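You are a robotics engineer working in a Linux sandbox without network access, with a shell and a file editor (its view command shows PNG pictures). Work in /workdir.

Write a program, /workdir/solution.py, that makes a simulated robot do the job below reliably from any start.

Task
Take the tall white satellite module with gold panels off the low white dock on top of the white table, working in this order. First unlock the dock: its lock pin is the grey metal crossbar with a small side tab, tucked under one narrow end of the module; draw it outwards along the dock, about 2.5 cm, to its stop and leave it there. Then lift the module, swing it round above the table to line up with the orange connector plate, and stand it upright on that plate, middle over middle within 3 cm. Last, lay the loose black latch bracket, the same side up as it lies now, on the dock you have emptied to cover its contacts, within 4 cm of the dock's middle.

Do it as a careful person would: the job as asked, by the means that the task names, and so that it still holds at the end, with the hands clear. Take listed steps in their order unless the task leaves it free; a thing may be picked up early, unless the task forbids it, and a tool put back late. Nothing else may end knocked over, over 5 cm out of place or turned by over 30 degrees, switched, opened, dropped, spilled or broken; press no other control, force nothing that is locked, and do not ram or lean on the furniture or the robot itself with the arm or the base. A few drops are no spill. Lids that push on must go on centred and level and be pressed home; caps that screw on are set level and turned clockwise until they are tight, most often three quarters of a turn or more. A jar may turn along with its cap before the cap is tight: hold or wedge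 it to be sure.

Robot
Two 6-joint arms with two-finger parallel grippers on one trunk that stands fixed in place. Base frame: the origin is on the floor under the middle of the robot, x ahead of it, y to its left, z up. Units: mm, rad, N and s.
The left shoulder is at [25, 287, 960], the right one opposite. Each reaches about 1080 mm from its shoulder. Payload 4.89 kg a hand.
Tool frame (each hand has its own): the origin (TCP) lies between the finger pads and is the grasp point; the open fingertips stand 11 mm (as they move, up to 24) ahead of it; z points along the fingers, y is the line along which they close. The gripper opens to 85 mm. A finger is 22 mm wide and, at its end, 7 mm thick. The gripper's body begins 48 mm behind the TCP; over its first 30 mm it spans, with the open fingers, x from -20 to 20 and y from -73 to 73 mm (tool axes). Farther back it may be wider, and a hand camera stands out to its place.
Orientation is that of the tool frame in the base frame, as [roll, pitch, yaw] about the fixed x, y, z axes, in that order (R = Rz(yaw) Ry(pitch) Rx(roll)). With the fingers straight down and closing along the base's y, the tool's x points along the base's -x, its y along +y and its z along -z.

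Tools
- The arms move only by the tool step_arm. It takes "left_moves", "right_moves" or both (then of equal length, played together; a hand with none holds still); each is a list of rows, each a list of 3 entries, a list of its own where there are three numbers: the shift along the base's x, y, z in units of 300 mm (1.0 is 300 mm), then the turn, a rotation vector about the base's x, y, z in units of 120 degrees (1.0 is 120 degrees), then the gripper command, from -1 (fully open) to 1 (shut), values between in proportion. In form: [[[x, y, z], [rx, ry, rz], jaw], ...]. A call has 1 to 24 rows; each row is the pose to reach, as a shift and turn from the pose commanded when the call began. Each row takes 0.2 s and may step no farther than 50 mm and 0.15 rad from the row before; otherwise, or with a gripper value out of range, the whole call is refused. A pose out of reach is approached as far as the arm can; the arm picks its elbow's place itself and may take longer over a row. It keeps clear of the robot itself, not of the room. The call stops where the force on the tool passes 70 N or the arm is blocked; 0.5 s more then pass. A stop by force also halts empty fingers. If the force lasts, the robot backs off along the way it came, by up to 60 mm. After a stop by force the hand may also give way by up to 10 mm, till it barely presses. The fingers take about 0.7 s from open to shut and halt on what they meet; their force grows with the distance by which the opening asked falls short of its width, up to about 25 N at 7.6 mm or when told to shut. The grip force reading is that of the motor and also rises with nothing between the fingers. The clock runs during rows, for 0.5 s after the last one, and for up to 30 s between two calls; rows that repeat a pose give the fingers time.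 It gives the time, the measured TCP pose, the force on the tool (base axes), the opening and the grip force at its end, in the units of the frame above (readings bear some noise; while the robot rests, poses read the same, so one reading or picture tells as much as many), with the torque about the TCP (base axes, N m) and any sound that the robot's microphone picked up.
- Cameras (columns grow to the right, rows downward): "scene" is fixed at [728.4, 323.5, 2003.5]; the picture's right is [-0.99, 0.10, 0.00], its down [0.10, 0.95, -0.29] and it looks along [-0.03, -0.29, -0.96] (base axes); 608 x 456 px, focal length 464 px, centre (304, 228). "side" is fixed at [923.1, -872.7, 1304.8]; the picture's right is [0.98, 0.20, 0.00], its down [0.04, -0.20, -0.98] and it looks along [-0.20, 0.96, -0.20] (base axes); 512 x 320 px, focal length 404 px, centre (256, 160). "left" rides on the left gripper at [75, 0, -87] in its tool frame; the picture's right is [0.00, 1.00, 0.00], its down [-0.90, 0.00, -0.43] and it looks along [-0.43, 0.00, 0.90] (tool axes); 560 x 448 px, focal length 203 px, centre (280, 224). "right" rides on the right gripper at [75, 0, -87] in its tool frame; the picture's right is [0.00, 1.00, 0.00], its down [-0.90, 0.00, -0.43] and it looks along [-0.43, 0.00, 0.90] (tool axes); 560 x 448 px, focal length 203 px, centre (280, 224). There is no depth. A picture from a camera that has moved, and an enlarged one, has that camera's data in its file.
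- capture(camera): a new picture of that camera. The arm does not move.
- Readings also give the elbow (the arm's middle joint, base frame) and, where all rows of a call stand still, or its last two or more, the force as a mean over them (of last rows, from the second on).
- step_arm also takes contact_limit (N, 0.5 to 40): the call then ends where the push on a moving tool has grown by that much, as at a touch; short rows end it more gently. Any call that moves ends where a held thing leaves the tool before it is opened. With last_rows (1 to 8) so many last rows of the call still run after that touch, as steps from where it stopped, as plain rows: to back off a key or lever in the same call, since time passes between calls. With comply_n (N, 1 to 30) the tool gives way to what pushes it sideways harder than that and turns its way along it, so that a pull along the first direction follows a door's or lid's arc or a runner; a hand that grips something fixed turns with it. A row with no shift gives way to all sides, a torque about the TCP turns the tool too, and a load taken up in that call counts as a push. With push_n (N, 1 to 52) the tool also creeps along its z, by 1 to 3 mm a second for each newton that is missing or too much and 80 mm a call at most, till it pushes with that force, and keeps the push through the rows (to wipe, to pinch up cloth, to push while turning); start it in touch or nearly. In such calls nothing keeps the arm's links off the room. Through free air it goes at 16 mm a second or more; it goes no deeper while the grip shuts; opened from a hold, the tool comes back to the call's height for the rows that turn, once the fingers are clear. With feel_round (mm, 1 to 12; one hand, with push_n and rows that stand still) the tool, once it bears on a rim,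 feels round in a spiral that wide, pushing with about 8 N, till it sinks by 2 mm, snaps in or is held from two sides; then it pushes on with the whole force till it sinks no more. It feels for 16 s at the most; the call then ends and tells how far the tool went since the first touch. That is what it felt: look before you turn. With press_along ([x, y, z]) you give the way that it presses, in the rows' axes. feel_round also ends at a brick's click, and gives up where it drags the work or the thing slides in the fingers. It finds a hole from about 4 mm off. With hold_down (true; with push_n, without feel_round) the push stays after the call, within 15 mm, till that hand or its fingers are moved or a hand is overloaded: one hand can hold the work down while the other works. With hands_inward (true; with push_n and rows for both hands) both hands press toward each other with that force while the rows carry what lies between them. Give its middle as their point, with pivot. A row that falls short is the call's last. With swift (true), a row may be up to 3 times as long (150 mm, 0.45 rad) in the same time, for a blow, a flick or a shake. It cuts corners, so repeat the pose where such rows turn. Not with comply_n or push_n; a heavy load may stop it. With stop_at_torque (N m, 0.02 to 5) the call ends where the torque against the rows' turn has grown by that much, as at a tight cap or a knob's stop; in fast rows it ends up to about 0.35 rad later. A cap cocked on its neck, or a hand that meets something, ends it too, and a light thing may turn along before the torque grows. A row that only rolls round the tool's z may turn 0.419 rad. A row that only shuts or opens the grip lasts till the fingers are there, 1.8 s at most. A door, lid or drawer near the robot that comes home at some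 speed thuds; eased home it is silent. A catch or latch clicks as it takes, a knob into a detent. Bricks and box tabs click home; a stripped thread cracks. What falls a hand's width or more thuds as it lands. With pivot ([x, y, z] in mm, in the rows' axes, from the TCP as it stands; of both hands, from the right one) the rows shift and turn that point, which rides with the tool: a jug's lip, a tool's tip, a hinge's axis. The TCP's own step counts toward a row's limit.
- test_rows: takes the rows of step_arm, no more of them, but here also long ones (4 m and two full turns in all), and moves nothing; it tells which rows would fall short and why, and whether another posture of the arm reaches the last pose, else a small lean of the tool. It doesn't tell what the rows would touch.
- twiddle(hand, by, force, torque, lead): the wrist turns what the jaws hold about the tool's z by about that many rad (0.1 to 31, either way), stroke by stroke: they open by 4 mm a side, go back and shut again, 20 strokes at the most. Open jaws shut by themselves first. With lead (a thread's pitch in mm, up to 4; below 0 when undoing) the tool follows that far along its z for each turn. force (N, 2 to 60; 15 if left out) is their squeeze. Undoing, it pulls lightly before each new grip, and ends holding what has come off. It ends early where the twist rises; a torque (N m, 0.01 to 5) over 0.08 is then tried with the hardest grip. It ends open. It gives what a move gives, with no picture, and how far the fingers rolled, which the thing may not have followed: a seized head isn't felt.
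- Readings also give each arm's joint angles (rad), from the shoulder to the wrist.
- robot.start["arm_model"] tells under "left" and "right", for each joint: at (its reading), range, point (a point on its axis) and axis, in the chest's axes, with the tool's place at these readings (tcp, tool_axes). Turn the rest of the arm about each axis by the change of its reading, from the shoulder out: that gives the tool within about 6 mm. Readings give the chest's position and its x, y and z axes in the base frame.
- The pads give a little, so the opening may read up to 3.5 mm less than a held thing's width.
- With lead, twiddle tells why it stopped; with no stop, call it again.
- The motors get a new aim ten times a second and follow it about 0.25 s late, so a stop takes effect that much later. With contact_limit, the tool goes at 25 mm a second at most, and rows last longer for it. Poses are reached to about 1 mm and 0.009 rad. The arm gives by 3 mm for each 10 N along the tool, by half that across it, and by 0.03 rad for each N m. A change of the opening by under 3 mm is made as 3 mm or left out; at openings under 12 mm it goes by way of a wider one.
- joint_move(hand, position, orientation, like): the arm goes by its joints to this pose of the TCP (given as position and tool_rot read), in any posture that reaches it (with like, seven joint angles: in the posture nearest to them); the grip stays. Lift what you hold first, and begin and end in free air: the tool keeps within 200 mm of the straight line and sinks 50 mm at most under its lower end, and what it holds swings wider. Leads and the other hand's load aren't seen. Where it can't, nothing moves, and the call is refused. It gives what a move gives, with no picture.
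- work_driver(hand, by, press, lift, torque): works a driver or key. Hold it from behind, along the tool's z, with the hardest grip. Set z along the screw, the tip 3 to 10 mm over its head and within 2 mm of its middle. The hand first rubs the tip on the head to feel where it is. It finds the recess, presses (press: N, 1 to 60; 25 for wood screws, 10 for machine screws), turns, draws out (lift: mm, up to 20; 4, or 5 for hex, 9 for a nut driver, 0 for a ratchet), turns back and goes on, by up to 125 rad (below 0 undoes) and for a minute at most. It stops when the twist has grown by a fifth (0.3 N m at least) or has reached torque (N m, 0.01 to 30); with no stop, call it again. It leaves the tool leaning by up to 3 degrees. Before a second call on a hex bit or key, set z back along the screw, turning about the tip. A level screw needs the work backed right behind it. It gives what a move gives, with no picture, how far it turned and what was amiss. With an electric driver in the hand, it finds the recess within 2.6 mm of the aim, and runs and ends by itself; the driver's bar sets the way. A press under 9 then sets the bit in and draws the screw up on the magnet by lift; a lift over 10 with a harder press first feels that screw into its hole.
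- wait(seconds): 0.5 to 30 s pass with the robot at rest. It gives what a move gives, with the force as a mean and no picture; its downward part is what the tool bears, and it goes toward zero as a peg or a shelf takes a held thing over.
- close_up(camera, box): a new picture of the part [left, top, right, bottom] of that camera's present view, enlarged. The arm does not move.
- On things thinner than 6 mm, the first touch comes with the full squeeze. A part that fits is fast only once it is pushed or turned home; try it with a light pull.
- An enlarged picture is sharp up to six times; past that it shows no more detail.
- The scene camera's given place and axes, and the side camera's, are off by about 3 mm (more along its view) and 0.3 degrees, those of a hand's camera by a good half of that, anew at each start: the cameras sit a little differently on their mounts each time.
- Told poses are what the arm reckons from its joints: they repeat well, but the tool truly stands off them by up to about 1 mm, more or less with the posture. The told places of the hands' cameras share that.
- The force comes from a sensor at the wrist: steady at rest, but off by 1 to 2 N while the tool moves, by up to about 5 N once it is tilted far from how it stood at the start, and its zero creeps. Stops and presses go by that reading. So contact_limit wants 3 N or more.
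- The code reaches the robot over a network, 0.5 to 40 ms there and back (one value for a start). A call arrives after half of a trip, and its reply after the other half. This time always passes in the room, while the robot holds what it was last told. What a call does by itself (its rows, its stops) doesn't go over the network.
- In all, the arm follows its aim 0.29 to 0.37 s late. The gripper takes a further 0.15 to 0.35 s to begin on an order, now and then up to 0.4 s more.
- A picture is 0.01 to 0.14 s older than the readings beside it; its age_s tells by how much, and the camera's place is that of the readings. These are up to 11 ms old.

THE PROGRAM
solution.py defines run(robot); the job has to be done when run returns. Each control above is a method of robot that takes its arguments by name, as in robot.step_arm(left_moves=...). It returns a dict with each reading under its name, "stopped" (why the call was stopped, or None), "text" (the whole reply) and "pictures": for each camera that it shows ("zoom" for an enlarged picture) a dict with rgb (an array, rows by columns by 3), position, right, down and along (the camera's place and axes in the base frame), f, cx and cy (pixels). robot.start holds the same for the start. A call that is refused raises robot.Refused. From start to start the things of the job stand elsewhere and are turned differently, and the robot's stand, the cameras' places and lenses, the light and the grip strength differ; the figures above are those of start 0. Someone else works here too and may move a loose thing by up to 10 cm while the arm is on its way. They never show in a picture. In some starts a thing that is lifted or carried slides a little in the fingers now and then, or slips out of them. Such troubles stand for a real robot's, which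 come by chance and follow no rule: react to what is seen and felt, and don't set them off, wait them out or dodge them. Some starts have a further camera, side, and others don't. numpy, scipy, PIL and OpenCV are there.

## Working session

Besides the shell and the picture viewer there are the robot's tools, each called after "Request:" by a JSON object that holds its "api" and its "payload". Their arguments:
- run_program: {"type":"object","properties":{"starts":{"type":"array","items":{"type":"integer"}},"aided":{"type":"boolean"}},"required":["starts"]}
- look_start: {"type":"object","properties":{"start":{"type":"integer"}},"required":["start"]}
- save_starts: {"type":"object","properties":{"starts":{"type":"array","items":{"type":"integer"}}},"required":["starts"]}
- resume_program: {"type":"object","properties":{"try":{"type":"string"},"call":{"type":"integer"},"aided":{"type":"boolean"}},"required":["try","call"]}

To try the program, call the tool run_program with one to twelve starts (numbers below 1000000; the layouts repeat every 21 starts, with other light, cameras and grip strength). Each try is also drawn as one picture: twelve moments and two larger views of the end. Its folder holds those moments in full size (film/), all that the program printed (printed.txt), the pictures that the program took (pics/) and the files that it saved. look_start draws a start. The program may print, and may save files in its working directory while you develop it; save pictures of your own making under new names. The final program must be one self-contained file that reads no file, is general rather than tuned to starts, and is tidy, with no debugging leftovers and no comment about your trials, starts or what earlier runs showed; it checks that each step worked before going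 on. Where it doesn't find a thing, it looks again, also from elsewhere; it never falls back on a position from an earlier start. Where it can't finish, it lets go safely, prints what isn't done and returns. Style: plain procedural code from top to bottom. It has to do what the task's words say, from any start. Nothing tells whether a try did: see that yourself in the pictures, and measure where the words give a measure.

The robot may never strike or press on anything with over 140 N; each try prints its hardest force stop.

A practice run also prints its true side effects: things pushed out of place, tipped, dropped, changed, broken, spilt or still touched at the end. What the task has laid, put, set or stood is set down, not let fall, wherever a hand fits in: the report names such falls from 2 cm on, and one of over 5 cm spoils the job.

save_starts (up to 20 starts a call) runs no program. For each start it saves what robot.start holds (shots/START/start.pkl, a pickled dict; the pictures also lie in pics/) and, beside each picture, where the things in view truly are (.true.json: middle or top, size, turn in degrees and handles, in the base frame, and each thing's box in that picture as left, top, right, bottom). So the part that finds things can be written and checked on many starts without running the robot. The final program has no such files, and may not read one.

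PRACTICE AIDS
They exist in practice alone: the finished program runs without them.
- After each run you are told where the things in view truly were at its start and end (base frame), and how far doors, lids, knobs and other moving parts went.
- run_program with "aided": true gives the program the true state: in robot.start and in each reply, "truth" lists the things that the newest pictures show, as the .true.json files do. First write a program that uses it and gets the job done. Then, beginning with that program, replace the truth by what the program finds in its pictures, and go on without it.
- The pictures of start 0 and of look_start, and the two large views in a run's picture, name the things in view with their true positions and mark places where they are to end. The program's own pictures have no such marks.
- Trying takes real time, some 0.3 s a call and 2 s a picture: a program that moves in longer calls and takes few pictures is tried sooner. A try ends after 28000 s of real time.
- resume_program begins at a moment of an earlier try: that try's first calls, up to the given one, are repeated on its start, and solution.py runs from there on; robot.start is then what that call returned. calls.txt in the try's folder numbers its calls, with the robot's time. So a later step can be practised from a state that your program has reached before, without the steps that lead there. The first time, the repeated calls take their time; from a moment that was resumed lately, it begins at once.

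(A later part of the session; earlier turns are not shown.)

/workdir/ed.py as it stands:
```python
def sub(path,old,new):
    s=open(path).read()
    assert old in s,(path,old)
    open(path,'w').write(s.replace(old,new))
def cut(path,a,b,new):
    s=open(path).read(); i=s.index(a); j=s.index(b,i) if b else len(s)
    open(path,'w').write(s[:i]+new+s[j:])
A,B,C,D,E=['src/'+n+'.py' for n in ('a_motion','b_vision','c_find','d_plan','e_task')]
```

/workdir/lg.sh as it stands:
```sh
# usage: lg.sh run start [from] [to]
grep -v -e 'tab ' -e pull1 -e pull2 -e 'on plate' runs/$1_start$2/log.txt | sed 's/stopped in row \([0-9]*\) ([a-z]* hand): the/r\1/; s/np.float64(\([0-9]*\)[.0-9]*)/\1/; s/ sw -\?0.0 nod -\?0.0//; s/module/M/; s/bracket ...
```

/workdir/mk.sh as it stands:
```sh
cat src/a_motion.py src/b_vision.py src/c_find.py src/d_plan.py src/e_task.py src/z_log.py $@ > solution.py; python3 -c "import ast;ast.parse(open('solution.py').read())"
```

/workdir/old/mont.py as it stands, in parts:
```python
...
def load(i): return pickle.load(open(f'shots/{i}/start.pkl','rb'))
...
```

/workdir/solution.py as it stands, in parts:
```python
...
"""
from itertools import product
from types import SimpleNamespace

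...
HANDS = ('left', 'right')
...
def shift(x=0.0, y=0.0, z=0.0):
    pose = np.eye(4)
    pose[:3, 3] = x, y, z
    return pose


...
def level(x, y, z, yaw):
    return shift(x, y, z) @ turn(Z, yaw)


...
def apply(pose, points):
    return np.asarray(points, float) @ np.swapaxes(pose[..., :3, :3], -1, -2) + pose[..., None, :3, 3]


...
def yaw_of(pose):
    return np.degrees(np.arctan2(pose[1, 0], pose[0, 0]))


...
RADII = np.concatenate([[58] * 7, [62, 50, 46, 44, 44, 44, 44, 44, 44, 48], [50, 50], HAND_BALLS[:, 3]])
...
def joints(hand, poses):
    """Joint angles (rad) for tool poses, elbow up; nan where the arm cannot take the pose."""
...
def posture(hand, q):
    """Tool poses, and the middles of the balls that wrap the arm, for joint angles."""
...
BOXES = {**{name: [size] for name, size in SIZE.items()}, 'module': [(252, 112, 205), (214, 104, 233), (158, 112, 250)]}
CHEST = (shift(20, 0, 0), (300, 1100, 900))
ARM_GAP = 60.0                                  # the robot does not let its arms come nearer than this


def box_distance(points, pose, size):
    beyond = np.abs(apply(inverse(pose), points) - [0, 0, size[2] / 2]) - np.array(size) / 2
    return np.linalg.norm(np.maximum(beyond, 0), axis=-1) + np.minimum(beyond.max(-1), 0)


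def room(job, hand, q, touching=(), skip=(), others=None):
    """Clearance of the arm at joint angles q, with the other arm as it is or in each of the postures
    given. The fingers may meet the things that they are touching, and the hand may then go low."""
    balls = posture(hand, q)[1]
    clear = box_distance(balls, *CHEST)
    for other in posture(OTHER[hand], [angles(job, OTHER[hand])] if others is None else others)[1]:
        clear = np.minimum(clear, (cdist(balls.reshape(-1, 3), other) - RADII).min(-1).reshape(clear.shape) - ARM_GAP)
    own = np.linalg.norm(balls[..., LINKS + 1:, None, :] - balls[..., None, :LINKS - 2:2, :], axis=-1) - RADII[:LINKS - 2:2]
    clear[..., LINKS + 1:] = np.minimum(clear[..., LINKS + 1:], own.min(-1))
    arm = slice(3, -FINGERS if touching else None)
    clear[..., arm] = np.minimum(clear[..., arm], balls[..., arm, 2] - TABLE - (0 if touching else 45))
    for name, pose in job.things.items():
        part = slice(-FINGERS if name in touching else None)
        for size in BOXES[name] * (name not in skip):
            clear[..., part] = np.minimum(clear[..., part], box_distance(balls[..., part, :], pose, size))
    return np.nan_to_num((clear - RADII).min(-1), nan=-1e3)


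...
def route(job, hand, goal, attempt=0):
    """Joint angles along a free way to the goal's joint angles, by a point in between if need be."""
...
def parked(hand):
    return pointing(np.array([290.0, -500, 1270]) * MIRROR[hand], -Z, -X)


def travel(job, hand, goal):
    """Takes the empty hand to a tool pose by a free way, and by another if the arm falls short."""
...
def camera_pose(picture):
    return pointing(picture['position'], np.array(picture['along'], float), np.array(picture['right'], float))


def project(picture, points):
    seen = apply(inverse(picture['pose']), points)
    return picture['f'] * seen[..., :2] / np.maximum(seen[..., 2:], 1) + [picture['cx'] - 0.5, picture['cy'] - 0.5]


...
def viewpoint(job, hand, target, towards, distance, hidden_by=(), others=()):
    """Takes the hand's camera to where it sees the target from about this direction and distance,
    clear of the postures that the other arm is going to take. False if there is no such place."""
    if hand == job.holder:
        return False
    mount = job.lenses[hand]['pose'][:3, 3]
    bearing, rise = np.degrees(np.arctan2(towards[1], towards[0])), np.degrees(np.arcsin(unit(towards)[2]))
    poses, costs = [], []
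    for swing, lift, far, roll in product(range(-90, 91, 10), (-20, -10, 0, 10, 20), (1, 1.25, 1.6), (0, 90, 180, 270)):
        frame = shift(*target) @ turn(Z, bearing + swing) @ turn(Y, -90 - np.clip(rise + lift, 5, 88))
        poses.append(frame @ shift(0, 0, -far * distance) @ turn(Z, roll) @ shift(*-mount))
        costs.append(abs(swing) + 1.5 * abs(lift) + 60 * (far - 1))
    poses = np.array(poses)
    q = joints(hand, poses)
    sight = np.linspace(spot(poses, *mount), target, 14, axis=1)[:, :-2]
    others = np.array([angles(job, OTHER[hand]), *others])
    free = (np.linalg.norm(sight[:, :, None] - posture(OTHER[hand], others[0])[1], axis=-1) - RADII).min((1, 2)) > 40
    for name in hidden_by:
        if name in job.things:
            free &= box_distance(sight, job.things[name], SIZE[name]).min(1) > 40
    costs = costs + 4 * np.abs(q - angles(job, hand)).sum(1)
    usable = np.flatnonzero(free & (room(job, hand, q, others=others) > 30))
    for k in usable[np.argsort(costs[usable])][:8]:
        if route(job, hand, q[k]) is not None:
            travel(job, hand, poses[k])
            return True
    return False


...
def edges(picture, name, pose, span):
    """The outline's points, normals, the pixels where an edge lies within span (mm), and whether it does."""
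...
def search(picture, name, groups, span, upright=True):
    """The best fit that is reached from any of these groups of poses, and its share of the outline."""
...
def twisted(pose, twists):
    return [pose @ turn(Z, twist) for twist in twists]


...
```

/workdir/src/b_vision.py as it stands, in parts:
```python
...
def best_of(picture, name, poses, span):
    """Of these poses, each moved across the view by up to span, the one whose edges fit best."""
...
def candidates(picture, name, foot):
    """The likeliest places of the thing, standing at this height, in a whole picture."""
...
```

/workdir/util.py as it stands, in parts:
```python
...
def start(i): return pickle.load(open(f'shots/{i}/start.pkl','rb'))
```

View /workdir/start0/pics/000_scene.png

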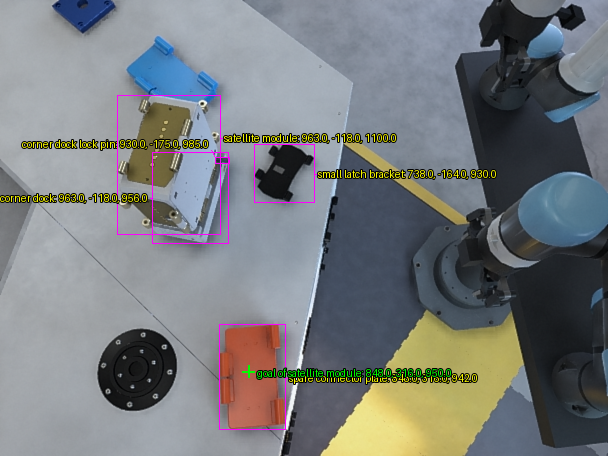

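```bash
cd /workdir; ls runs/077_start425 runs/077_start425/film; python3 - <<'E'
import sys
sys.argv=['x']
src=open('solution.py').read().split("NAMES={")[0]
exec(src)
for q in ([-0.78,-0.88,1.9,1.83,1.47,-0.11],):
    p,b=posture('left',np.array(q))
    print(np.round(np.c_[b,RADII]))
E
```

```text
runs/077_start425:
calls.txt
film
film.png
log.txt
pics
printed.txt
solution.py

runs/077_start425/film:
00_0s.png
01_6s.png
02_8s.png
03_20s.png
04_35s.png
05_50s.png
06_73s.png
07_89s.png
08_110s.png
09_129s.png
10_157s.png
11_171s.png
[[ 110.  276. 1014.   58.]
 [  79.  245. 1050.   58.]
 [  48.  214. 1086.   58.]
 [  17.  184. 1122.   58.]
 [ -14.  153. 1159.   58.]
 [ -45.  122. 1195.   58.]
 [ -76.   92. 1231.   58.]
 [-168.  185. 1231.   62.]
 [-142.  211. 1254.   50.]
 [-115.  237. 1276.   46.]
 [ -89.  263. 1299.   44.]
 [ -62.  289. 1322.   44.]
 [ -36.  315. 1345.   44.]
 [ -10.  341. 1368.   44.]
 [  17.  367. 1390.   44.]
 [  43.  393. 1413.   44.]
 [  70.  420. 1436.   48.]
 [ 159.  329. 1436.   50.]
 [ 208.  378. 1508.   50.]
 [ 250.  409. 1459.   46.]
 [ 282.  433. 1421.   44.]
 [ 256.  415. 1347.   30.]
 [ 321.  462. 1451.   24.]
 [ 290.  487. 1385.   34.]
 [ 335.  425. 1384.   34.]
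 [ 305.  513. 1360.   22.]
 [ 364.  432. 1359.   22.]
 [ 326.  521. 1339.   15.]
 [ 378.  450. 1338.   15.]
 [ 355.  487. 1336.   16.]]
```

View /workdir/runs/077_start425/film.png

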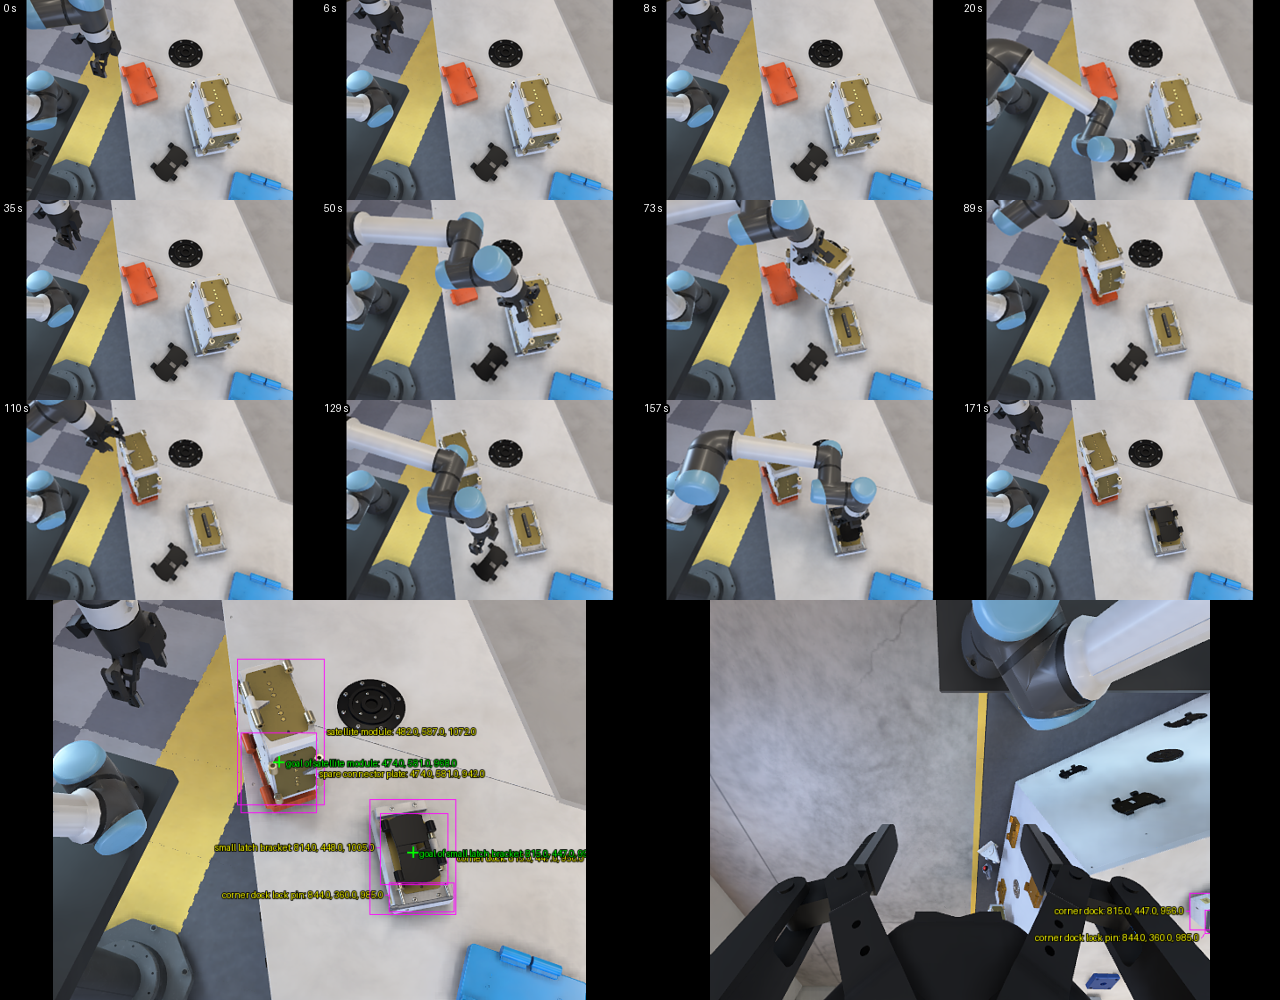

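```bash
cd /workdir; cat > /tmp/e.py <<'E'
import sys; sys.path.insert(0,'/workdir')
from ed import *
sub(A,"CHEST = (shift(20, 0, 0), (300, 1100, 900))\n","CHEST = (shift(20, 0, 0), (300, 1100, 900))\nNECK = (shift(-100, 0, 900), (200, 100, 800))\n")
sub(A,"    clear = box_distance(balls, *CHEST)\n","    clear = np.minimum(box_distance(balls, *CHEST), box_distance(balls, *NECK))\n")
sub(A,"""        if route(job, hand, q[k]) is not None:
            travel(job, hand, poses[k])
            return True
""","""        if route(job, hand, q[k]) is not None:
            with suppress(Trouble):
                travel(job, hand, poses[k])
                return True
""")
sub(A,"from itertools import product\n","from contextlib import suppress\nfrom itertools import product\n")
E
python3 /tmp/e.py; sh mk.sh; python3 - <<'E'
src=open('solution.py').read().split("NAMES={")[0]
exec(src)
for h in HANDS:
    q=joints(h,parked(h)); print(q.round(2), (box_distance(posture(h,q)[1],*NECK)-RADII).min())
import pickle,glob
for f in sorted(glob.glob('shots/*/start.pkl'))[:25]:
    s=pickle.load(open(f,'rb'))
    print(f,[round((box_distance(posture(h,np.delete(s[h+'_joint angles'],2))[1],*NECK)-RADII).min()) for h in HANDS],end='; ')
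E
```

```text
[-0.92 -0.59  1.63  1.04  1.57 -0.92] 45.00464544481051
[-0.92 -0.59  1.63  1.04  1.57 -0.92] 45.00464544481051
shots/0/start.pkl [182, 190]; shots/1/start.pkl [177, 197]; shots/10/start.pkl [193, 193]; shots/100/start.pkl [196, 163]; shots/101/start.pkl [197, 138]; shots/102/start.pkl [178, 195]; shots/103/start.pkl [185, 196]; shots/104/start.pkl [183, 186]; shots/105/start.pkl [183, 172]; shots/106/start.pkl [174, 195]; shots/107/start.pkl [195, 180]; shots/108/start.pkl [191, 188]; shots/109/start.pkl [195, 187]; shots/11/start.pkl [172, 183]; shots/110/start.pkl [71, 172]; shots/111/start.pkl [196, 157]; shots/112/start.pkl [170, 81]; shots/113/start.pkl [170, 195]; shots/114/start.pkl [175, 109]; shots/115/start.pkl [178, 192]; shots/116/start.pkl [179, 183]; shots/117/start.pkl [196, 149]; shots/118/start.pkl [165, 178]; shots/119/start.pkl [163, 112]; shots/12/start.pkl [194, 171]; 
```

Request:
{"api": "run_program", "payload": {"starts": [432,433,434,435,436,437,438,439,440,446,441,442]}}

```text
start 432: the program ran to its end; ended at 284 s after 115 calls; force stops 0; side effects: none; picture: runs/078_start432/film.png
truly, at the start (base frame, mm): corner dock lock pin middle [860.0, -317.0, 985.0], slid to 26.0 (shut 0.0, open 26.0); satellite module middle [893.0, -259.0, 1100.0], turned -107.0 degrees; spare connector plate middle [740.0, 140.0, 942.0], turned 145.0 degrees; small latch bracket middle [739.0, -189.0, 930.0], turned -122.0 degrees; corner dock middle [893.0, -259.0, 956.0], turned -107.0 degrees
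truly, at the end (base frame, mm): corner dock lock pin middle [852.0, -342.0, 985.0], slid to -0.0 (shut 0.0, open 26.0); satellite module middle [739.0, 143.0, 1089.0], turned -31.0 degrees; spare connector plate middle [740.0, 140.0, 942.0], turned 145.0 degrees; small latch bracket middle [886.0, -261.0, 1005.0], turned 73.0 degrees; corner dock middle [893.0, -259.0, 956.0], turned -107.0 degrees
truly, parts that move: corner dock lock pin slides from 0 (shut) to 26 (open) mm: 26 at the start, -0 to 26 on the way, -0 at the end; corner dock contact block slides from 0 (shut) to 3 (open) mm: -0 at the start, -0 to 1.5 on the way, -0 at the end

start 433: the program ran to its end; ended at 223 s after 96 calls; force stops 0; side effects: none; picture: runs/078_start433/film.png
truly, at the start (base frame, mm): corner dock lock pin middle [789.0, -529.0, 985.0], slid to 26.0 (shut 0.0, open 26.0); satellite module middle [822.0, -472.0, 1100.0], turned -107.0 degrees; spare connector plate middle [870.0, 78.0, 942.0], turned -178.0 degrees; small latch bracket middle [653.0, -285.0, 930.0], turned 127.0 degrees; corner dock middle [822.0, -472.0, 956.0], turned -107.0 degrees
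truly, at the end (base frame, mm): corner dock lock pin middle [781.0, -554.0, 985.0], slid to -0.0 (shut 0.0, open 26.0); satellite module middle [868.0, 82.0, 1089.0], turned -4.0 degrees; spare connector plate middle [870.0, 78.0, 942.0], turned -178.0 degrees; small latch bracket middle [824.0, -476.0, 1005.0], turned 72.0 degrees; corner dock middle [822.0, -472.0, 956.0], turned -107.0 degrees
truly, parts that move: corner dock lock pin slides from 0 (shut) to 26 (open) mm: 26 at the start, -0 to 26 on the way, -0 at the end; corner dock contact block slides from 0 (shut) to 3 (open) mm: -0 at the start, -0 to 1.6 on the way, -0 at the end

start 434: the program ran to its end; ended at 180 s after 78 calls; force stops 0; side effects: none; picture: runs/078_start434/film.png
truly, at the start (base frame, mm): corner dock lock pin middle [860.0, -600.0, 985.0], slid to 26.0 (shut 0.0, open 26.0); satellite module middle [893.0, -542.0, 1100.0], turned -107.0 degrees; spare connector plate middle [853.0, 0.0, 942.0], turned 137.0 degrees; small latch bracket middle [682.0, -434.0, 930.0], turned 137.0 degrees; corner dock middle [893.0, -542.0, 956.0], turned -107.0 degrees
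truly, at the end (base frame, mm): corner dock lock pin middle [852.0, -625.0, 985.0], slid to -0.0 (shut 0.0, open 26.0); satellite module middle [853.0, 4.0, 1089.0], turned -38.0 degrees; spare connector plate middle [854.0, 0.0, 942.0], turned 137.0 degrees; small latch bracket middle [896.0, -541.0, 1005.0], turned 73.0 degrees; corner dock middle [893.0, -542.0, 956.0], turned -107.0 degrees
truly, parts that move: corner dock lock pin slides from 0 (shut) to 26 (open) mm: 26 at the start, -0 to 26 on the way, -0 at the end; corner dock contact block slides from 0 (shut) to 3 (open) mm: -0 at the start, -0 to -0 on the way, -0 at the end

start 435: the program ran to its end; ended at 745 s after 212 calls; force stops 0; side effects: module tipped; module was dropped, not set down; picture: runs/078_start435/film.png
truly, at the start (base frame, mm): corner dock lock pin middle [1001.0, -246.0, 985.0], slid to 26.0 (shut 0.0, open 26.0); satellite module middle [1034.0, -189.0, 1100.0], turned -107.0 degrees; spare connector plate middle [942.0, 349.0, 942.0], turned 40.0 degrees; small latch bracket middle [812.0, -115.0, 930.0], turned 178.0 degrees; corner dock middle [1034.0, -189.0, 956.0], turned -107.0 degrees
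truly, at the end (base frame, mm): corner dock lock pin middle [993.0, -271.0, 985.0], slid to -0.0 (shut 0.0, open 26.0); satellite module middle [1084.0, 138.0, 983.0], turned -130.0 degrees; spare connector plate middle [933.0, 358.0, 942.0], turned 45.0 degrees; small latch bracket middle [812.0, -115.0, 930.0], turned 178.0 degrees; corner dock middle [1034.0, -189.0, 956.0], turned -107.0 degrees
truly, parts that move: corner dock lock pin slides from 0 (shut) to 26 (open) mm: 26 at the start, -0 to 26 on the way, -0 at the end; corner dock contact block slides from 0 (shut) to 3 (open) mm: -0 at the start, -0 to -0 on the way, -0 at the end
Stopped: the module was not found. Not done: stand the module on the plate; lay the bracket on the dock; check that the module still stands on the plate

start 436: the program ran to its end; ended at 300 s after 120 calls; force stops 0; side effects: none; picture: runs/078_start436/film.png
truly, at the start (base frame, mm): corner dock lock pin middle [860.0, -317.0, 985.0], slid to 26.0 (shut 0.0, open 26.0); satellite module middle [893.0, -259.0, 1100.0], turned -107.0 degrees; spare connector plate middle [752.0, 192.0, 942.0], turned -171.0 degrees; small latch bracket middle [767.0, -157.0, 930.0], turned 16.0 degrees; corner dock middle [893.0, -259.0, 956.0], turned -107.0 degrees
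truly, at the end (base frame, mm): corner dock lock pin middle [852.0, -342.0, 985.0], slid to -0.0 (shut 0.0, open 26.0); satellite module middle [753.0, 184.0, 1072.0], turned -171.0 degrees; spare connector plate middle [752.0, 192.0, 942.0], turned -171.0 degrees; small latch bracket middle [892.0, -259.0, 1005.0], turned 73.0 degrees; corner dock middle [893.0, -259.0, 956.0], turned -107.0 degrees
truly, parts that move: corner dock lock pin slides from 0 (shut) to 26 (open) mm: 26 at the start, -0 to 26 on the way, -0 at the end; corner dock contact block slides from 0 (shut) to 3 (open) mm: -0 at the start, -0 to 1.4 on the way, -0 at the end

start 437: the program ran to its end; ended at 308 s after 126 calls; force stops 0; side effects: none; picture: runs/078_start437/film.png
truly, at the start (base frame, mm): corner dock lock pin middle [859.0, -388.0, 985.0], slid to 26.0 (shut 0.0, open 26.0); satellite module middle [892.0, -330.0, 1100.0], turned -107.0 degrees; spare connector plate middle [779.0, 210.0, 942.0], turned -43.0 degrees; small latch bracket middle [748.0, -228.0, 930.0], turned 84.0 degrees; corner dock middle [892.0, -330.0, 956.0], turned -107.0 degrees
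truly, at the end (base frame, mm): corner dock lock pin middle [852.0, -413.0, 985.0], slid to -0.0 (shut 0.0, open 26.0); satellite module middle [786.0, 217.0, 1072.0], turned -44.0 degrees; spare connector plate middle [779.0, 210.0, 942.0], turned -44.0 degrees; small latch bracket middle [892.0, -326.0, 1005.0], turned 73.0 degrees; corner dock middle [892.0, -330.0, 956.0], turned -107.0 degrees
truly, parts that move: corner dock lock pin slides from 0 (shut) to 26 (open) mm: 26 at the start, -0 to 26 on the way, -0 at the end; corner dock contact block slides from 0 (shut) to 3 (open) mm: -0 at the start, -0 to 2 on the way, -0 at the end

start 438: the program ran to its end; ended at 203 s after 84 calls; force stops 0; side effects: none; picture: runs/078_start438/film.png
truly, at the start (base frame, mm): corner dock lock pin middle [789.0, 107.0, 985.0], slid to 26.0 (shut 0.0, open 26.0); satellite module middle [822.0, 164.0, 1100.0], turned -107.0 degrees; spare connector plate middle [695.0, 575.0, 942.0], turned -154.0 degrees; small latch bracket middle [554.0, 110.0, 930.0], turned 5.0 degrees; corner dock middle [822.0, 164.0, 956.0], turned -107.0 degrees
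truly, at the end (base frame, mm): corner dock lock pin middle [781.0, 82.0, 985.0], slid to -0.0 (shut 0.0, open 26.0); satellite module middle [698.0, 566.0, 1072.0], turned -154.0 degrees; spare connector plate middle [695.0, 575.0, 942.0], turned -154.0 degrees; small latch bracket middle [819.0, 168.0, 1005.0], turned 73.0 degrees; corner dock middle [822.0, 164.0, 956.0], turned -107.0 degrees
truly, parts that move: corner dock lock pin slides from 0 (shut) to 26 (open) mm: 26 at the start, -0 to 26 on the way, -0 at the end; corner dock contact block slides from 0 (shut) to 3 (open) mm: -0 at the start, -0 to -0 on the way, -0 at the end

start 439: the program ran to its end; ended at 193 s after 81 calls; force stops 0; side effects: none; picture: runs/078_start439/film.png
truly, at the start (base frame, mm): corner dock lock pin middle [859.0, 37.0, 985.0], slid to 26.0 (shut 0.0, open 26.0); satellite module middle [892.0, 94.0, 1100.0], turned -107.0 degrees; spare connector plate middle [756.0, 552.0, 942.0], turned -157.0 degrees; small latch bracket middle [783.0, 227.0, 930.0], turned 93.0 degrees; corner dock middle [892.0, 94.0, 956.0], turned -107.0 degrees
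truly, at the end (base frame, mm): corner dock lock pin middle [852.0, 12.0, 985.0], slid to -0.0 (shut 0.0, open 26.0); satellite module middle [759.0, 539.0, 1072.0], turned -158.0 degrees; spare connector plate middle [756.0, 551.0, 942.0], turned -157.0 degrees; small latch bracket middle [892.0, 93.0, 1005.0], turned 72.0 degrees; corner dock middle [892.0, 94.0, 956.0], turned -107.0 degrees
truly, parts that move: corner dock lock pin slides from 0 (shut) to 26 (open) mm: 26 at the start, -0 to 26 on the way, -0 at the end; corner dock contact block slides from 0 (shut) to 3 (open) mm: -0 at the start, -0 to 1.5 on the way, -0 at the end

start 440: the program ran to its end; ended at 269 s after 108 calls; force stops 0; side effects: none; picture: runs/078_start440/film.png
truly, at the start (base frame, mm): corner dock lock pin middle [860.0, -246.0, 985.0], slid to 26.0 (shut 0.0, open 26.0); satellite module middle [892.0, -189.0, 1100.0], turned -107.0 degrees; spare connector plate middle [901.0, 403.0, 942.0], turned 103.0 degrees; small latch bracket middle [740.0, -174.0, 930.0], turned 110.0 degrees; corner dock middle [892.0, -189.0, 956.0], turned -107.0 degrees
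truly, at the end (base frame, mm): corner dock lock pin middle [852.0, -271.0, 985.0], slid to -0.0 (shut 0.0, open 26.0); satellite module middle [905.0, 401.0, 1089.0], turned -82.0 degrees; spare connector plate middle [901.0, 403.0, 942.0], turned 103.0 degrees; small latch bracket middle [895.0, -188.0, 1005.0], turned 73.0 degrees; corner dock middle [892.0, -189.0, 956.0], turned -107.0 degrees
truly, parts that move: corner dock lock pin slides from 0 (shut) to 26 (open) mm: 26 at the start, -0 to 26 on the way, -0 at the end; corner dock contact block slides from 0 (shut) to 3 (open) mm: -0 at the start, -0 to 1.8 on the way, -0 at the end

start 446: the program ran to its end; ended at 177 s after 76 calls; force stops 0; side effects: none; picture: runs/078_start446/film.png
truly, at the start (base frame, mm): corner dock lock pin middle [832.0, 383.0, 985.0], slid to 26.0 (shut 0.0, open 26.0); satellite module middle [815.0, 447.0, 1100.0], turned -62.0 degrees; spare connector plate middle [474.0, 581.0, 942.0], turned -52.0 degrees; small latch bracket middle [717.0, 267.0, 930.0], turned 67.0 degrees; corner dock middle [815.0, 447.0, 956.0], turned -62.0 degrees
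truly, at the end (base frame, mm): corner dock lock pin middle [844.0, 360.0, 985.0], slid to -0.0 (shut 0.0, open 26.0); satellite module middle [484.0, 589.0, 1072.0], turned -52.0 degrees; spare connector plate middle [474.0, 581.0, 942.0], turned -52.0 degrees; small latch bracket middle [812.0, 445.0, 1005.0], turned 118.0 degrees; corner dock middle [815.0, 447.0, 956.0], turned -62.0 degrees
truly, parts that move: corner dock lock pin slides from 0 (shut) to 26 (open) mm: 26 at the start, -0 to 26 on the way, -0 at the end; corner dock contact block slides from 0 (shut) to 3 (open) mm: -0 at the start, -0 to -0 on the way, -0 at the end

start 441: the program ran to its end; ended at 254 s after 109 calls; force stops 0; side effects: none; picture: runs/078_start441/film.png
truly, at the start (base frame, mm): corner dock lock pin middle [930.0, -176.0, 985.0], slid to 26.0 (shut 0.0, open 26.0); satellite module middle [963.0, -118.0, 1100.0], turned -107.0 degrees; spare connector plate middle [848.0, 316.0, 942.0], turned -91.0 degrees; small latch bracket middle [738.0, -164.0, 930.0], turned 56.0 degrees; corner dock middle [963.0, -118.0, 956.0], turned -107.0 degrees
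truly, at the end (base frame, mm): corner dock lock pin middle [922.0, -201.0, 985.0], slid to -0.0 (shut 0.0, open 26.0); satellite module middle [861.0, 315.0, 1072.0], turned -91.0 degrees; spare connector plate middle [848.0, 316.0, 942.0], turned -91.0 degrees; small latch bracket middle [961.0, -118.0, 1005.0], turned 63.0 degrees; corner dock middle [963.0, -118.0, 956.0], turned -107.0 degrees
truly, parts that move: corner dock lock pin slides from 0 (shut) to 26 (open) mm: 26 at the start, -0 to 26 on the way, -0 at the end; corner dock contact block slides from 0 (shut) to 3 (open) mm: -0 at the start, -0 to 1.4 on the way, -0 at the end

start 442: the program ran to its end; ended at 216 s after 84 calls; force stops 0; side effects: none; picture: runs/078_start442/film.png
truly, at the start (base frame, mm): corner dock lock pin middle [859.0, 36.0, 985.0], slid to 26.0 (shut 0.0, open 26.0); satellite module middle [892.0, 94.0, 1100.0], turned -107.0 degrees; spare connector plate middle [812.0, 670.0, 942.0], turned -78.0 degrees; small latch bracket middle [699.0, 144.0, 930.0], turned -107.0 degrees; corner dock middle [892.0, 94.0, 956.0], turned -107.0 degrees
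truly, at the end (base frame, mm): corner dock lock pin middle [852.0, 12.0, 985.0], slid to -0.0 (shut 0.0, open 26.0); satellite module middle [825.0, 669.0, 1072.0], turned -78.0 degrees; spare connector plate middle [812.0, 670.0, 942.0], turned -78.0 degrees; small latch bracket middle [894.0, 98.0, 1005.0], turned -107.0 degrees; corner dock middle [892.0, 94.0, 956.0], turned -107.0 degrees
truly, parts that move: corner dock lock pin slides from 0 (shut) to 26 (open) mm: 26 at the start, -0 to 26 on the way, -0 at the end; corner dock contact block slides from 0 (shut) to 3 (open) mm: -0 at the start, -0 to -0 on the way, -0 at the end
```

```bash
cd /workdir; sh lg.sh 078 435 | head -70
```

```text
6s sighting M scene [1035.3 -188.3 975.0 yaw -107.5] 0.93
8s sighting plate scene [939.9 359.6 920.0 yaw -139.9] 0.61
10s sighting B scene [815.0 -114.2 920.0 yaw 177.8] 1.00
17s inspect M R [1035.0 -192.6 973.3 yaw -107.6 sw 0.4 nod -0.1] 1.00
38s inspect M R [1034.5 -192.4 973.6 yaw -107.4 sw 0.4 nod -0.0] 1.00
43s sighting plate scene [939.9 359.6 920.0 yaw -139.9] 0.61
43s plan (81, [('r', (30, -40, 18, 0)), ('l', (25, -10, 0, 0))]) None [926.8 93.7 920.0 yaw -127.6]
64s narrow R | F[-2, 2, 2] op 28.8 N 0.6 
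67s deep R -0.80 | F[-2, 2, 1] op 28.8 N 0.7 r11 forc
68s bar shut R -0.80 | F[-1, 2, 2] op 25.2 N 43.7 
92s watch M R [923.0 101.6 957.6 yaw -126.8 sw 3.5 nod -0.1] 0.98 slid [-3.5 -1.5 -1.2] 1.60
92s miss R [  4.8   8.  -20.3] -0.90 | F[-1, 2, -13] op 25.6 N 43.6 
93s watch M R [926.2 93.3 937.2 yaw -126.9 sw 3.8 nod -0.2] 0.98 slid [-4.3  0.1 -1.7] 1.90
93s miss R [-0.1  0.4  0.7] -0.70 | F[-2, 2, -13] op 25.6 N 44.3 
98s touch R -0.10 | F[-1, 2, -10] op 25.6 N 43.5 r11 forc
98s watch M R [926.3 92.9 924.2 yaw -126.7 sw 3.6 nod -0.1] 0.96 slid [-3.9 -0.2 -1.3] 2.00
100s rolled R | F[-1, 1, -9] op 25.6 N 43.7 
101s watch M R [925.6 92.1 921.4 yaw -126.4 sw -0.1 nod -0.1] 0.96 slid [-3.7 -0.9 -0.9] 1.70
101s stood R [2.0 0.0 1.4 yaw 1.2 sw -0.1 nod -0.1] | F[0, 1, -7] op 25.6 N 43.6 r6 force
101s release R | F[0, 1, -7] op 25.6 N 43.6 r6 force
114s inspect M L [924.8 91.8 921.1 yaw -126.4 sw -0.2 nod -0.3] 1.00
119s sighting plate scene [939.9 359.6 920.0 yaw -139.9] 0.61
119s plan (1, [('l', (25, -10, 0, 0))]) 0 [946.2 350.6 947.0 yaw -139.9]
139s narrow L | F[-1, 0, 0] op 27.2 N 0.0 
142s deep L 1.00 | F[-1, 0, 1] op 27.2 N 0.0 r15 force
144s bar shut L -0.80 | F[-1, -2, 2] op 24.4 N 44.0 
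148s    !! L r12 held thing left the tool; | F[-1, 0, 0] op 0.0 N 31.8 stopped in row 12 (left hand): the held 
148s release L | F[-1, 0, 0] op 0.0 N 31.8 r12 held 
157s sighting M scene [937.5 96.6 920.0 yaw -119.9] 0.96
164s inspect M L [932.6 95.9 920.6 yaw -119.9 sw 0.2 nod -0.4] 0.98
168s sighting plate scene [939.9 359.7 920.0 yaw -139.9] 0.61
168s plan (1, [('l', (30, -10, 0, 0))]) 0 [946.3 350.6 947.0 yaw -139.9]
190s narrow L | F[0, 0, 0] op 28.8 N 0.6 
193s deep L 2.20 | F[-1, 0, 2] op 28.8 N 0.3 r16 force
195s bar shut L 0.00 | F[1, 0, 4] op 26.0 N 43.9 
220s watch M L [941.1 356.8 982.5 yaw -140.0 sw 4.3 nod -0.0] 0.90 slid [-0.1  2.2 -4.3] 2.30
220s watch plate L [938.8 351.1 917.1 yaw -140.0] 0.88
220s miss L [ 6.5 14.  -8.2] 0.00 | F[-1, 0, -13] op 25.6 N 43.4 
225s watch M L [944.3 341.5 973.6 yaw -140.1 sw 4.3 nod -0.1] 0.93 slid [-0.2  1.9 -4.2] 2.30
225s watch plate L [939.0 350.1 918.0 yaw -140.0 sw 0.0 nod -0.1] 0.95
225s miss L [-0.6  1.1  1.6] 0.20 | F[0, 0, -14] op 25.6 N 43.7 
228s touch L 17.90 | F[0, 0, -12] op 25.6 N 43.9 r7 force 
229s watch M L [942.9 342.5 972.5 yaw -140.6 sw 4.5 nod -0.3] 0.88 slid [ 0.1  1.9 -4.5] 2.30
229s watch plate L [939.1 349.2 919.0 yaw -139.9 sw 0.0 nod -0.1] 0.95
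229s miss L [1.6 3.5 4.2] 0.70 | F[-1, 0, -14] op 25.6 N 44.2 
233s watch M L [943.9 338.7 976.9 yaw -140.5 sw 4.5 nod -0.3] 0.91 slid [-0.1  1.7 -4.4] 2.20
233s watch plate L [939.2 348.6 919.6 yaw -139.9 sw 0.0 nod -0.1] 0.94
233s miss L [0.2 0.6 0.4] 0.60 | F[-1, 0, -14] op 25.6 N 44.0 
236s touch L 15.50 | F[0, -1, -11] op 25.6 N 43.6 r9 force 
237s watch M L [943.0 341.3 976.3 yaw -140.6 sw 5.2 nod -0.0] 0.90 slid [-0.   2.  -4.3] 2.30
237s watch plate L [939.6 346.4 922.0 yaw -139.9 sw 0.0 nod -0.1] 0.95
237s miss L [-2.7  5.1  3.6] 0.70 | F[-2, 0, -14] op 25.6 N 44.3 
242s watch M L [948.4 340.1 980.2 yaw -140.6 sw 5.4 nod 0.1] 0.96 slid [ 0.1  2.1 -4.2] 2.50
242s watch plate L [939.6 346.7 921.7 yaw -139.9 sw -0.0 nod -0.1] 0.93
242s miss L [ 0.5  0.5 -0.4] 0.60 | F[-1, 0, -13] op 25.6 N 43.9 
245s touch L 13.80 | F[-1, 0, -12] op 25.6 N 43.4 r11 force
246s watch M L [949.7 342.0 979.4 yaw -140.7 sw 5.6 nod 0.4] 0.88 slid [ 0.   2.1 -4.2] 2.50
246s watch plate L [939.6 346.3 922.1 yaw -140.0 sw -0.0 nod -0.1] 0.93
246s miss L [10.4  1.4  1.2] 0.70 | F[-1, 0, -14] op 25.6 N 43.6 
250s watch M L [942.7 334.4 980.8 yaw -140.7 sw 5.6 nod 0.4] 0.88 slid [ 0.3  2.5 -4.1] 2.50
250s watch plate L [939.8 346.8 921.5 yaw -140.1 sw 0.0 nod -0.1] 0.95
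250s miss L [-0.2 -0.2 -0.7] 0.60 | F[0, 0, -14] op 25.6 N 43.0 
256s touch L 14.40 | F[0, 0, -11] op 25.6 N 44.1 r11 force
257s watch M L [941.4 336.8 980.2 yaw -140.7 sw 6.2 nod 0.4] 0.88 slid [ 0.2  2.3 -4. ] 2.40
257s watch plate L [939.6 346.9 921.4 yaw -139.9 sw -0.0 nod -0.1] 0.94
257s miss L [-9.6  2.3  0.2] 0.80 | F[-1, 0, -14] op 25.6 N 43.6 
261s watch M L [950.4 341.3 980.7 yaw -140.8 sw 6.2 nod 0.4] 0.95 slid [-0.1  2.1 -4.1] 2.40
261s watch plate L [939.4 347.9 920.4 yaw -139.9 sw 0.0 nod -0.1] 0.92
261s miss L [-0.4 -0.9 -1.2] 0.90 | F[0, 0, -14] op 25.6 N 43.3 
264s touch L 15.70 | F[-1, 0, -11] op 25.6 N 43.0 r9 force 
```

View /workdir/runs/078_start435/film.png

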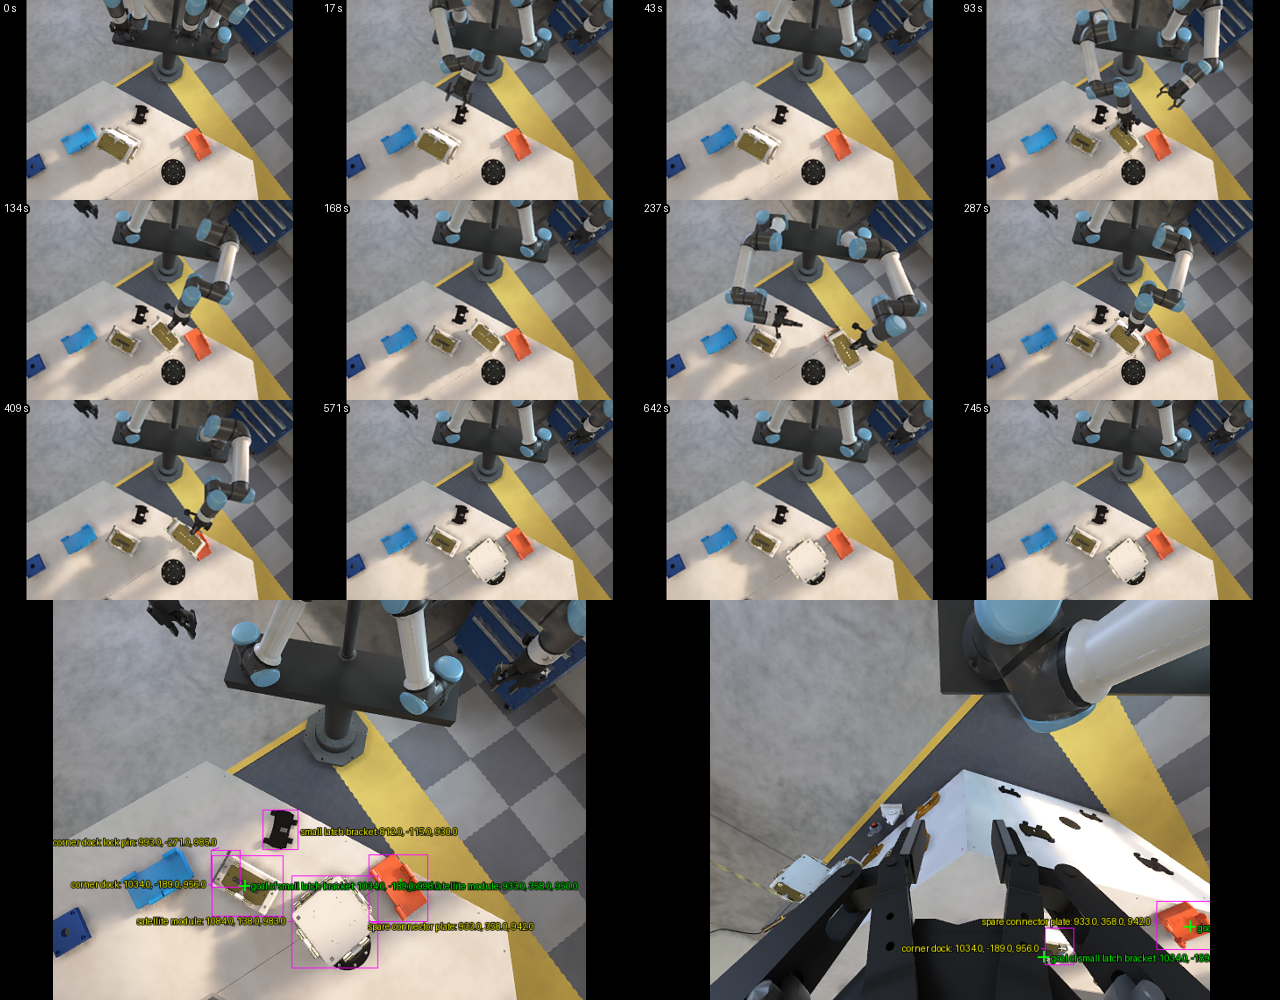

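```bash
cd /workdir; sh lg.sh 078 435 | sed -n '70,200p' | grep -v -e 'watch' -e miss; ls runs/078_start435/pics | head -12; grep -h 'sighting plate' runs/07*/log.txt | awk '{print $NF}' | sort | uniq -c | head -30
```

```text
264s touch L 15.70 | F[-1, 0, -11] op 25.6 N 43.0 r9 force 
265s back L | F[-1, 0, -14] op 25.6 N 43.6 
287s sighting plate scene [939.9 359.7 920.0 yaw -139.9] 0.62
287s plan (101, [('l', (30, -10, 0, 0))]) 0 [946.2 350.6 947.0 yaw -139.9]
323s touch L 15.80 | F[0, 0, -12] op 26.0 N 44.1 r8 force 
329s touch L 14.80 | F[0, 0, -12] op 26.0 N 43.6 r9 force 
337s touch L 13.10 | F[-1, 0, -11] op 26.0 N 43.8 r11 force
342s touch L 13.20 | F[0, 0, -11] op 26.0 N 43.5 r10 force
348s touch L 14.00 | F[-1, 0, -12] op 26.0 N 43.6 r10 force
350s back L | F[-1, 0, -14] op 26.0 N 43.7 
372s sighting plate scene [940.0 360.2 920.0 yaw -139.9] 0.62
372s plan (201, [('l', (30, -10, 0, 0))]) 0 [946.4 351.1 947.0 yaw -139.9]
416s release L | F[-1, 0, 1] op 0.0 N 35.6 r17 held 
424s sighting M scene [1016.5 -165.5 920.0 yaw 72.2] 0.46
424s sighting M scene [975.8 -178.9 816.4 yaw 72.0 sw -12.1 nod 3.8] 0.40
460s sighting M R [483.4 -59.9 947.0 yaw 44.4] 0.52
460s sighting M R [407.9 2.8 964.1 yaw -134.8 sw 24.1 nod -2.4] 0.49
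499s sighting M L [481.2 211.4 1010.3 yaw -134.4 sw -7.7 nod -11.7] 0.60
499s sighting M L [481.3 212.9 999.9 yaw -134.4 sw -7.5 nod -11.0] 0.57
524s sighting M R [654.7 -252.5 1013.1 yaw 50.2 sw 35.4 nod -33.8] 0.62
560s inspect M R [651.3 -221.6 990.6 yaw 61.1 sw 38.0 nod -27.0] 0.09
560s inspect M R [636.6 -206.8 1059.2 yaw 53.4 sw 33.7 nod -31.4] 0.09
560s inspect askew M R [577.4 -187.8 989.2 yaw -125.8 sw 23.2 nod 25.8] 0.21
571s sighting M scene [1025.1 -139.8 920.0 yaw 72.5] 0.41
571s sighting M scene [1023.3 -132.5 947.0 yaw 72.4] 0.39
608s sighting M R [424.0 -0.2 951.4 yaw 44.4 sw -21.2 nod 0.1] 0.52
608s sighting M R [483.1 -60.3 947.0 yaw 44.4] 0.51
646s sighting M L [480.3 212.0 1009.5 yaw -134.4 sw -7.5 nod -11.6] 0.58
646s sighting M L [475.5 206.9 1001.6 yaw -134.3 sw -7.7 nod -12.9] 0.56
670s sighting M R [640.6 -263.6 1014.9 yaw 41.6 sw 15.4 nod -29.7] 0.38
670s sighting M R [620.0 -321.4 1013.4 yaw -143.8 sw -12.8 nod 19.1] 0.34
709s sighting M L [631.4 651.5 1077.7 yaw -162.5 sw -17.0 nod -52.7] 0.53
709s sighting M L [611.3 629.3 1097.6 yaw -161.9 sw -17.0 nod -54.8] 0.51
743s STOPPED the M was not found
000_left.json
000_left.png
000_right.json
000_right.png
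000_scene.json
000_scene.png
000_side.json
000_side.png
004_scene.json
004_scene.png
005_zoom.json
005_zoom.png
      4 0.61
      3 0.62
      1 0.69
      1 0.71
      3 0.73
      1 0.77
      1 0.78
      2 0.79
      1 0.80
      3 0.81
      4 0.82
      1 0.83
      2 0.84
      1 0.86
      3 0.87
      1 0.88
      6 0.89
      7 0.90
      1 0.91
      1 0.92
      4 0.93
      3 0.94
      1 0.95
      7 0.96
     13 0.97
     10 0.98
     10 0.99
```

```bash
cd /workdir; cat > /tmp/v.py <<'E'
import json,sys
src=open('solution.py').read().split("NAMES={")[0]
exec(src)
from PIL import Image
def load(p):
    d=json.load(open(p+'.json')); d['rgb']=np.array(Image.open(p+'.png').convert('RGB')); d['pose']=camera_pose(d); return d
E
cat > /tmp/v1.py <<'E'
exec(open('/tmp/v.py').read())
import glob
for p in sorted(glob.glob('runs/078_start435/pics/00*_zoom.json')):
    pic=load(p[:-5]); print(p,pic['rgb'].shape,pic['f'])
pic=load('runs/078_start435/pics/006_zoom')
ims=[]
for yaw in (40,-140):
    pose,share=search(pic,'plate',[twisted(level(941,352,920,yaw),(-4,0,4))],15)
    print(yaw,pose[:3,3],yaw_of(pose),share)
    im=pic['rgb'].copy()
    pts,n,seen,found=edges(pic,'plate',pose,2)
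    for p,f in zip(project(pic,apply(pose,pts)),found): cv2.circle(im,tuple(int(round(v)) for v in p),1,(0,255,0) if f else (0,0,255),-1)
    ims.append(im)
Image.fromarray(np.hstack(ims)).save('/tmp/o.png')
E
python3 /tmp/v1.py
```

```text
runs/078_start435/pics/005_zoom.json (456, 608, 3) 1128.4
runs/078_start435/pics/006_zoom.json (456, 608, 3) 850.9
runs/078_start435/pics/007_zoom.json (456, 608, 3) 932.9
40 [945.6112748  351.83941187 918.39259827] 39.454951787904854 0.8931297709923665
-140 [939.8515039  358.36619028 918.90841768] -139.59113045829176 0.6041666666666666
```

View /tmp/o.png

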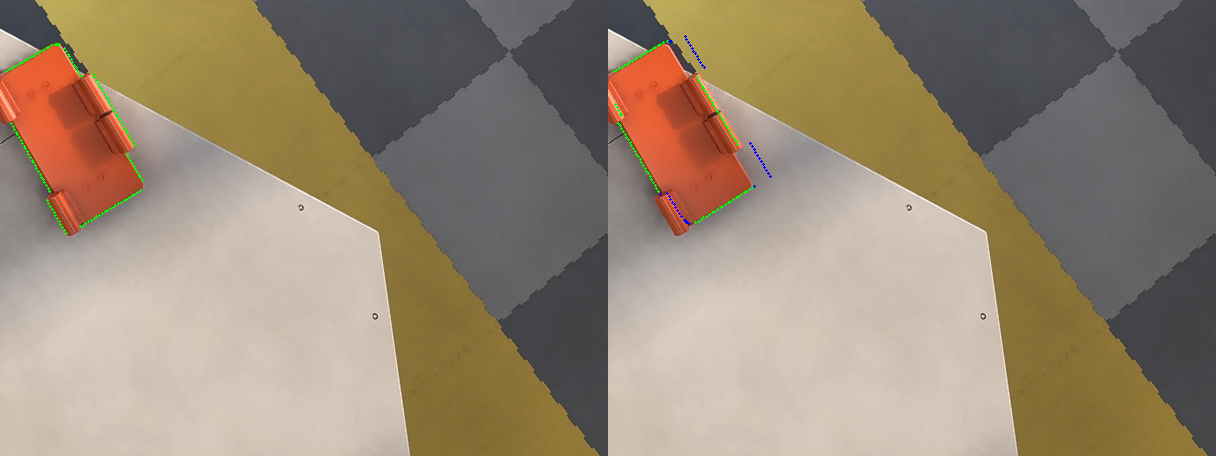

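```bash
cd /workdir; cat > /tmp/v1.py <<'E'
exec(open('/tmp/v.py').read())
whole=load('runs/078_start435/pics/004_scene')
pic=load('runs/078_start435/pics/006_zoom')
for g in candidates(whole,'plate',920):
    print('cand',g[:3,3],yaw_of(g))
    for h in (0,180):
        b=best_of(pic,'plate',twisted(g,h+np.array([-4,0,4])),15)
        pose,share=search(pic,'plate',[twisted(g,h+np.array([-4,0,4]))],15)
        print(h,b[:3,3],yaw_of(b),pose[:3,3],yaw_of(pose),share)
E
python3 /tmp/v1.py; head -50 t12.py; ls shots | wc -l
```

```text
cand [946. 350. 920.] 37.5
0 [946. 350. 920.] 41.5 [945.60819531 351.7056767  918.91749416] 39.46518112493149 0.8931297709923665
180 [941.43060514 358.29422268 920.57140248] -138.5 [939.82331208 358.26176924 919.2340456 ] -139.60042003930326 0.6041666666666666
from t3 import *
def one2(a):
    i,N,seed=a; t=time.time(); job=mkjob(i,N); r=np.random.default_rng(seed*100+i)
    d=job.things['dock']; e=level(*r.normal(size=2)*3.5,0,r.normal()*0.6)
    job.things['dock']=d@e; job.things['module']=job.things['module']@e
    for k in ('plate','bracket'): job.things[k]=job.things[k]@level(*r.normal(size=2)*4.5,0,r.normal()*0.7)
    line,ok=sim(job); return f"{i} N{N} {' | '.join(line)} {time.time()-t:.0f}s"
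if __name__=='__main__':
    from multiprocessing import Pool
    L=eval(sys.argv[1]); Ns=eval(sys.argv[2]); S=eval(sys.argv[3])
    for l in Pool().map(one2,[(i,N,s) for i in L for N in Ns for s in S]): print(l.replace(', ',','))
41
```

```bash
cd /workdir; ls runs/078_start435/pics | grep png | head -24 | tr '\n' ' '; head -16 runs/078_start435/calls.txt | cut -c1-200; cat runs/078_start435/pics/006_zoom.json; cat runs/078_start435/pics/004_scene.json
```

```text
000_left.png 000_right.png 000_scene.png 000_side.png 004_scene.png 005_zoom.png 006_zoom.png 007_zoom.png 009_scene.png 010_zoom.png 012_scene.png 013_zoom.png 014_zoom.png 015_zoom.png 016_scene.png 019_zoom.png 034_zoom.png 037_scene.png 038_zoom.png 053_zoom.png 056_zoom.png 059_zoom.png 063_zoom.png 071_zoom.png 1 3.1 s step_arm
2 5.5 s step_arm
3 5.6 s capture
4 6.5 s close_up
5 6.5 s close_up
6 6.6 s close_up
7 8.4 s step_arm
8 8.4 s capture
9 9.1 s close_up
10 10.3 s step_arm
11 10.4 s capture
12 11.2 s close_up
13 11.2 s close_up
14 11.3 s close_up
15 12.2 s capture
16 17.3 s step_arm
{"position": [893.7, 52.2, 2079.6], "right": [-0.1862, 0.9825, 0.0], "down": [0.9645, 0.1828, -0.1905], "along": [-0.1872, -0.0355, -0.9817], "f": 850.9, "cx": -153.7, "cy": -115.3, "age_s": 0.068}{"position": [893.7, 52.2, 2079.6], "right": [-0.1862, 0.9825, 0.0], "down": [0.9645, 0.1828, -0.1905], "along": [-0.1872, -0.0355, -0.9817], "f": 339.6, "cx": 304.0, "cy": 228.0, "age_s": 0.066}
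```

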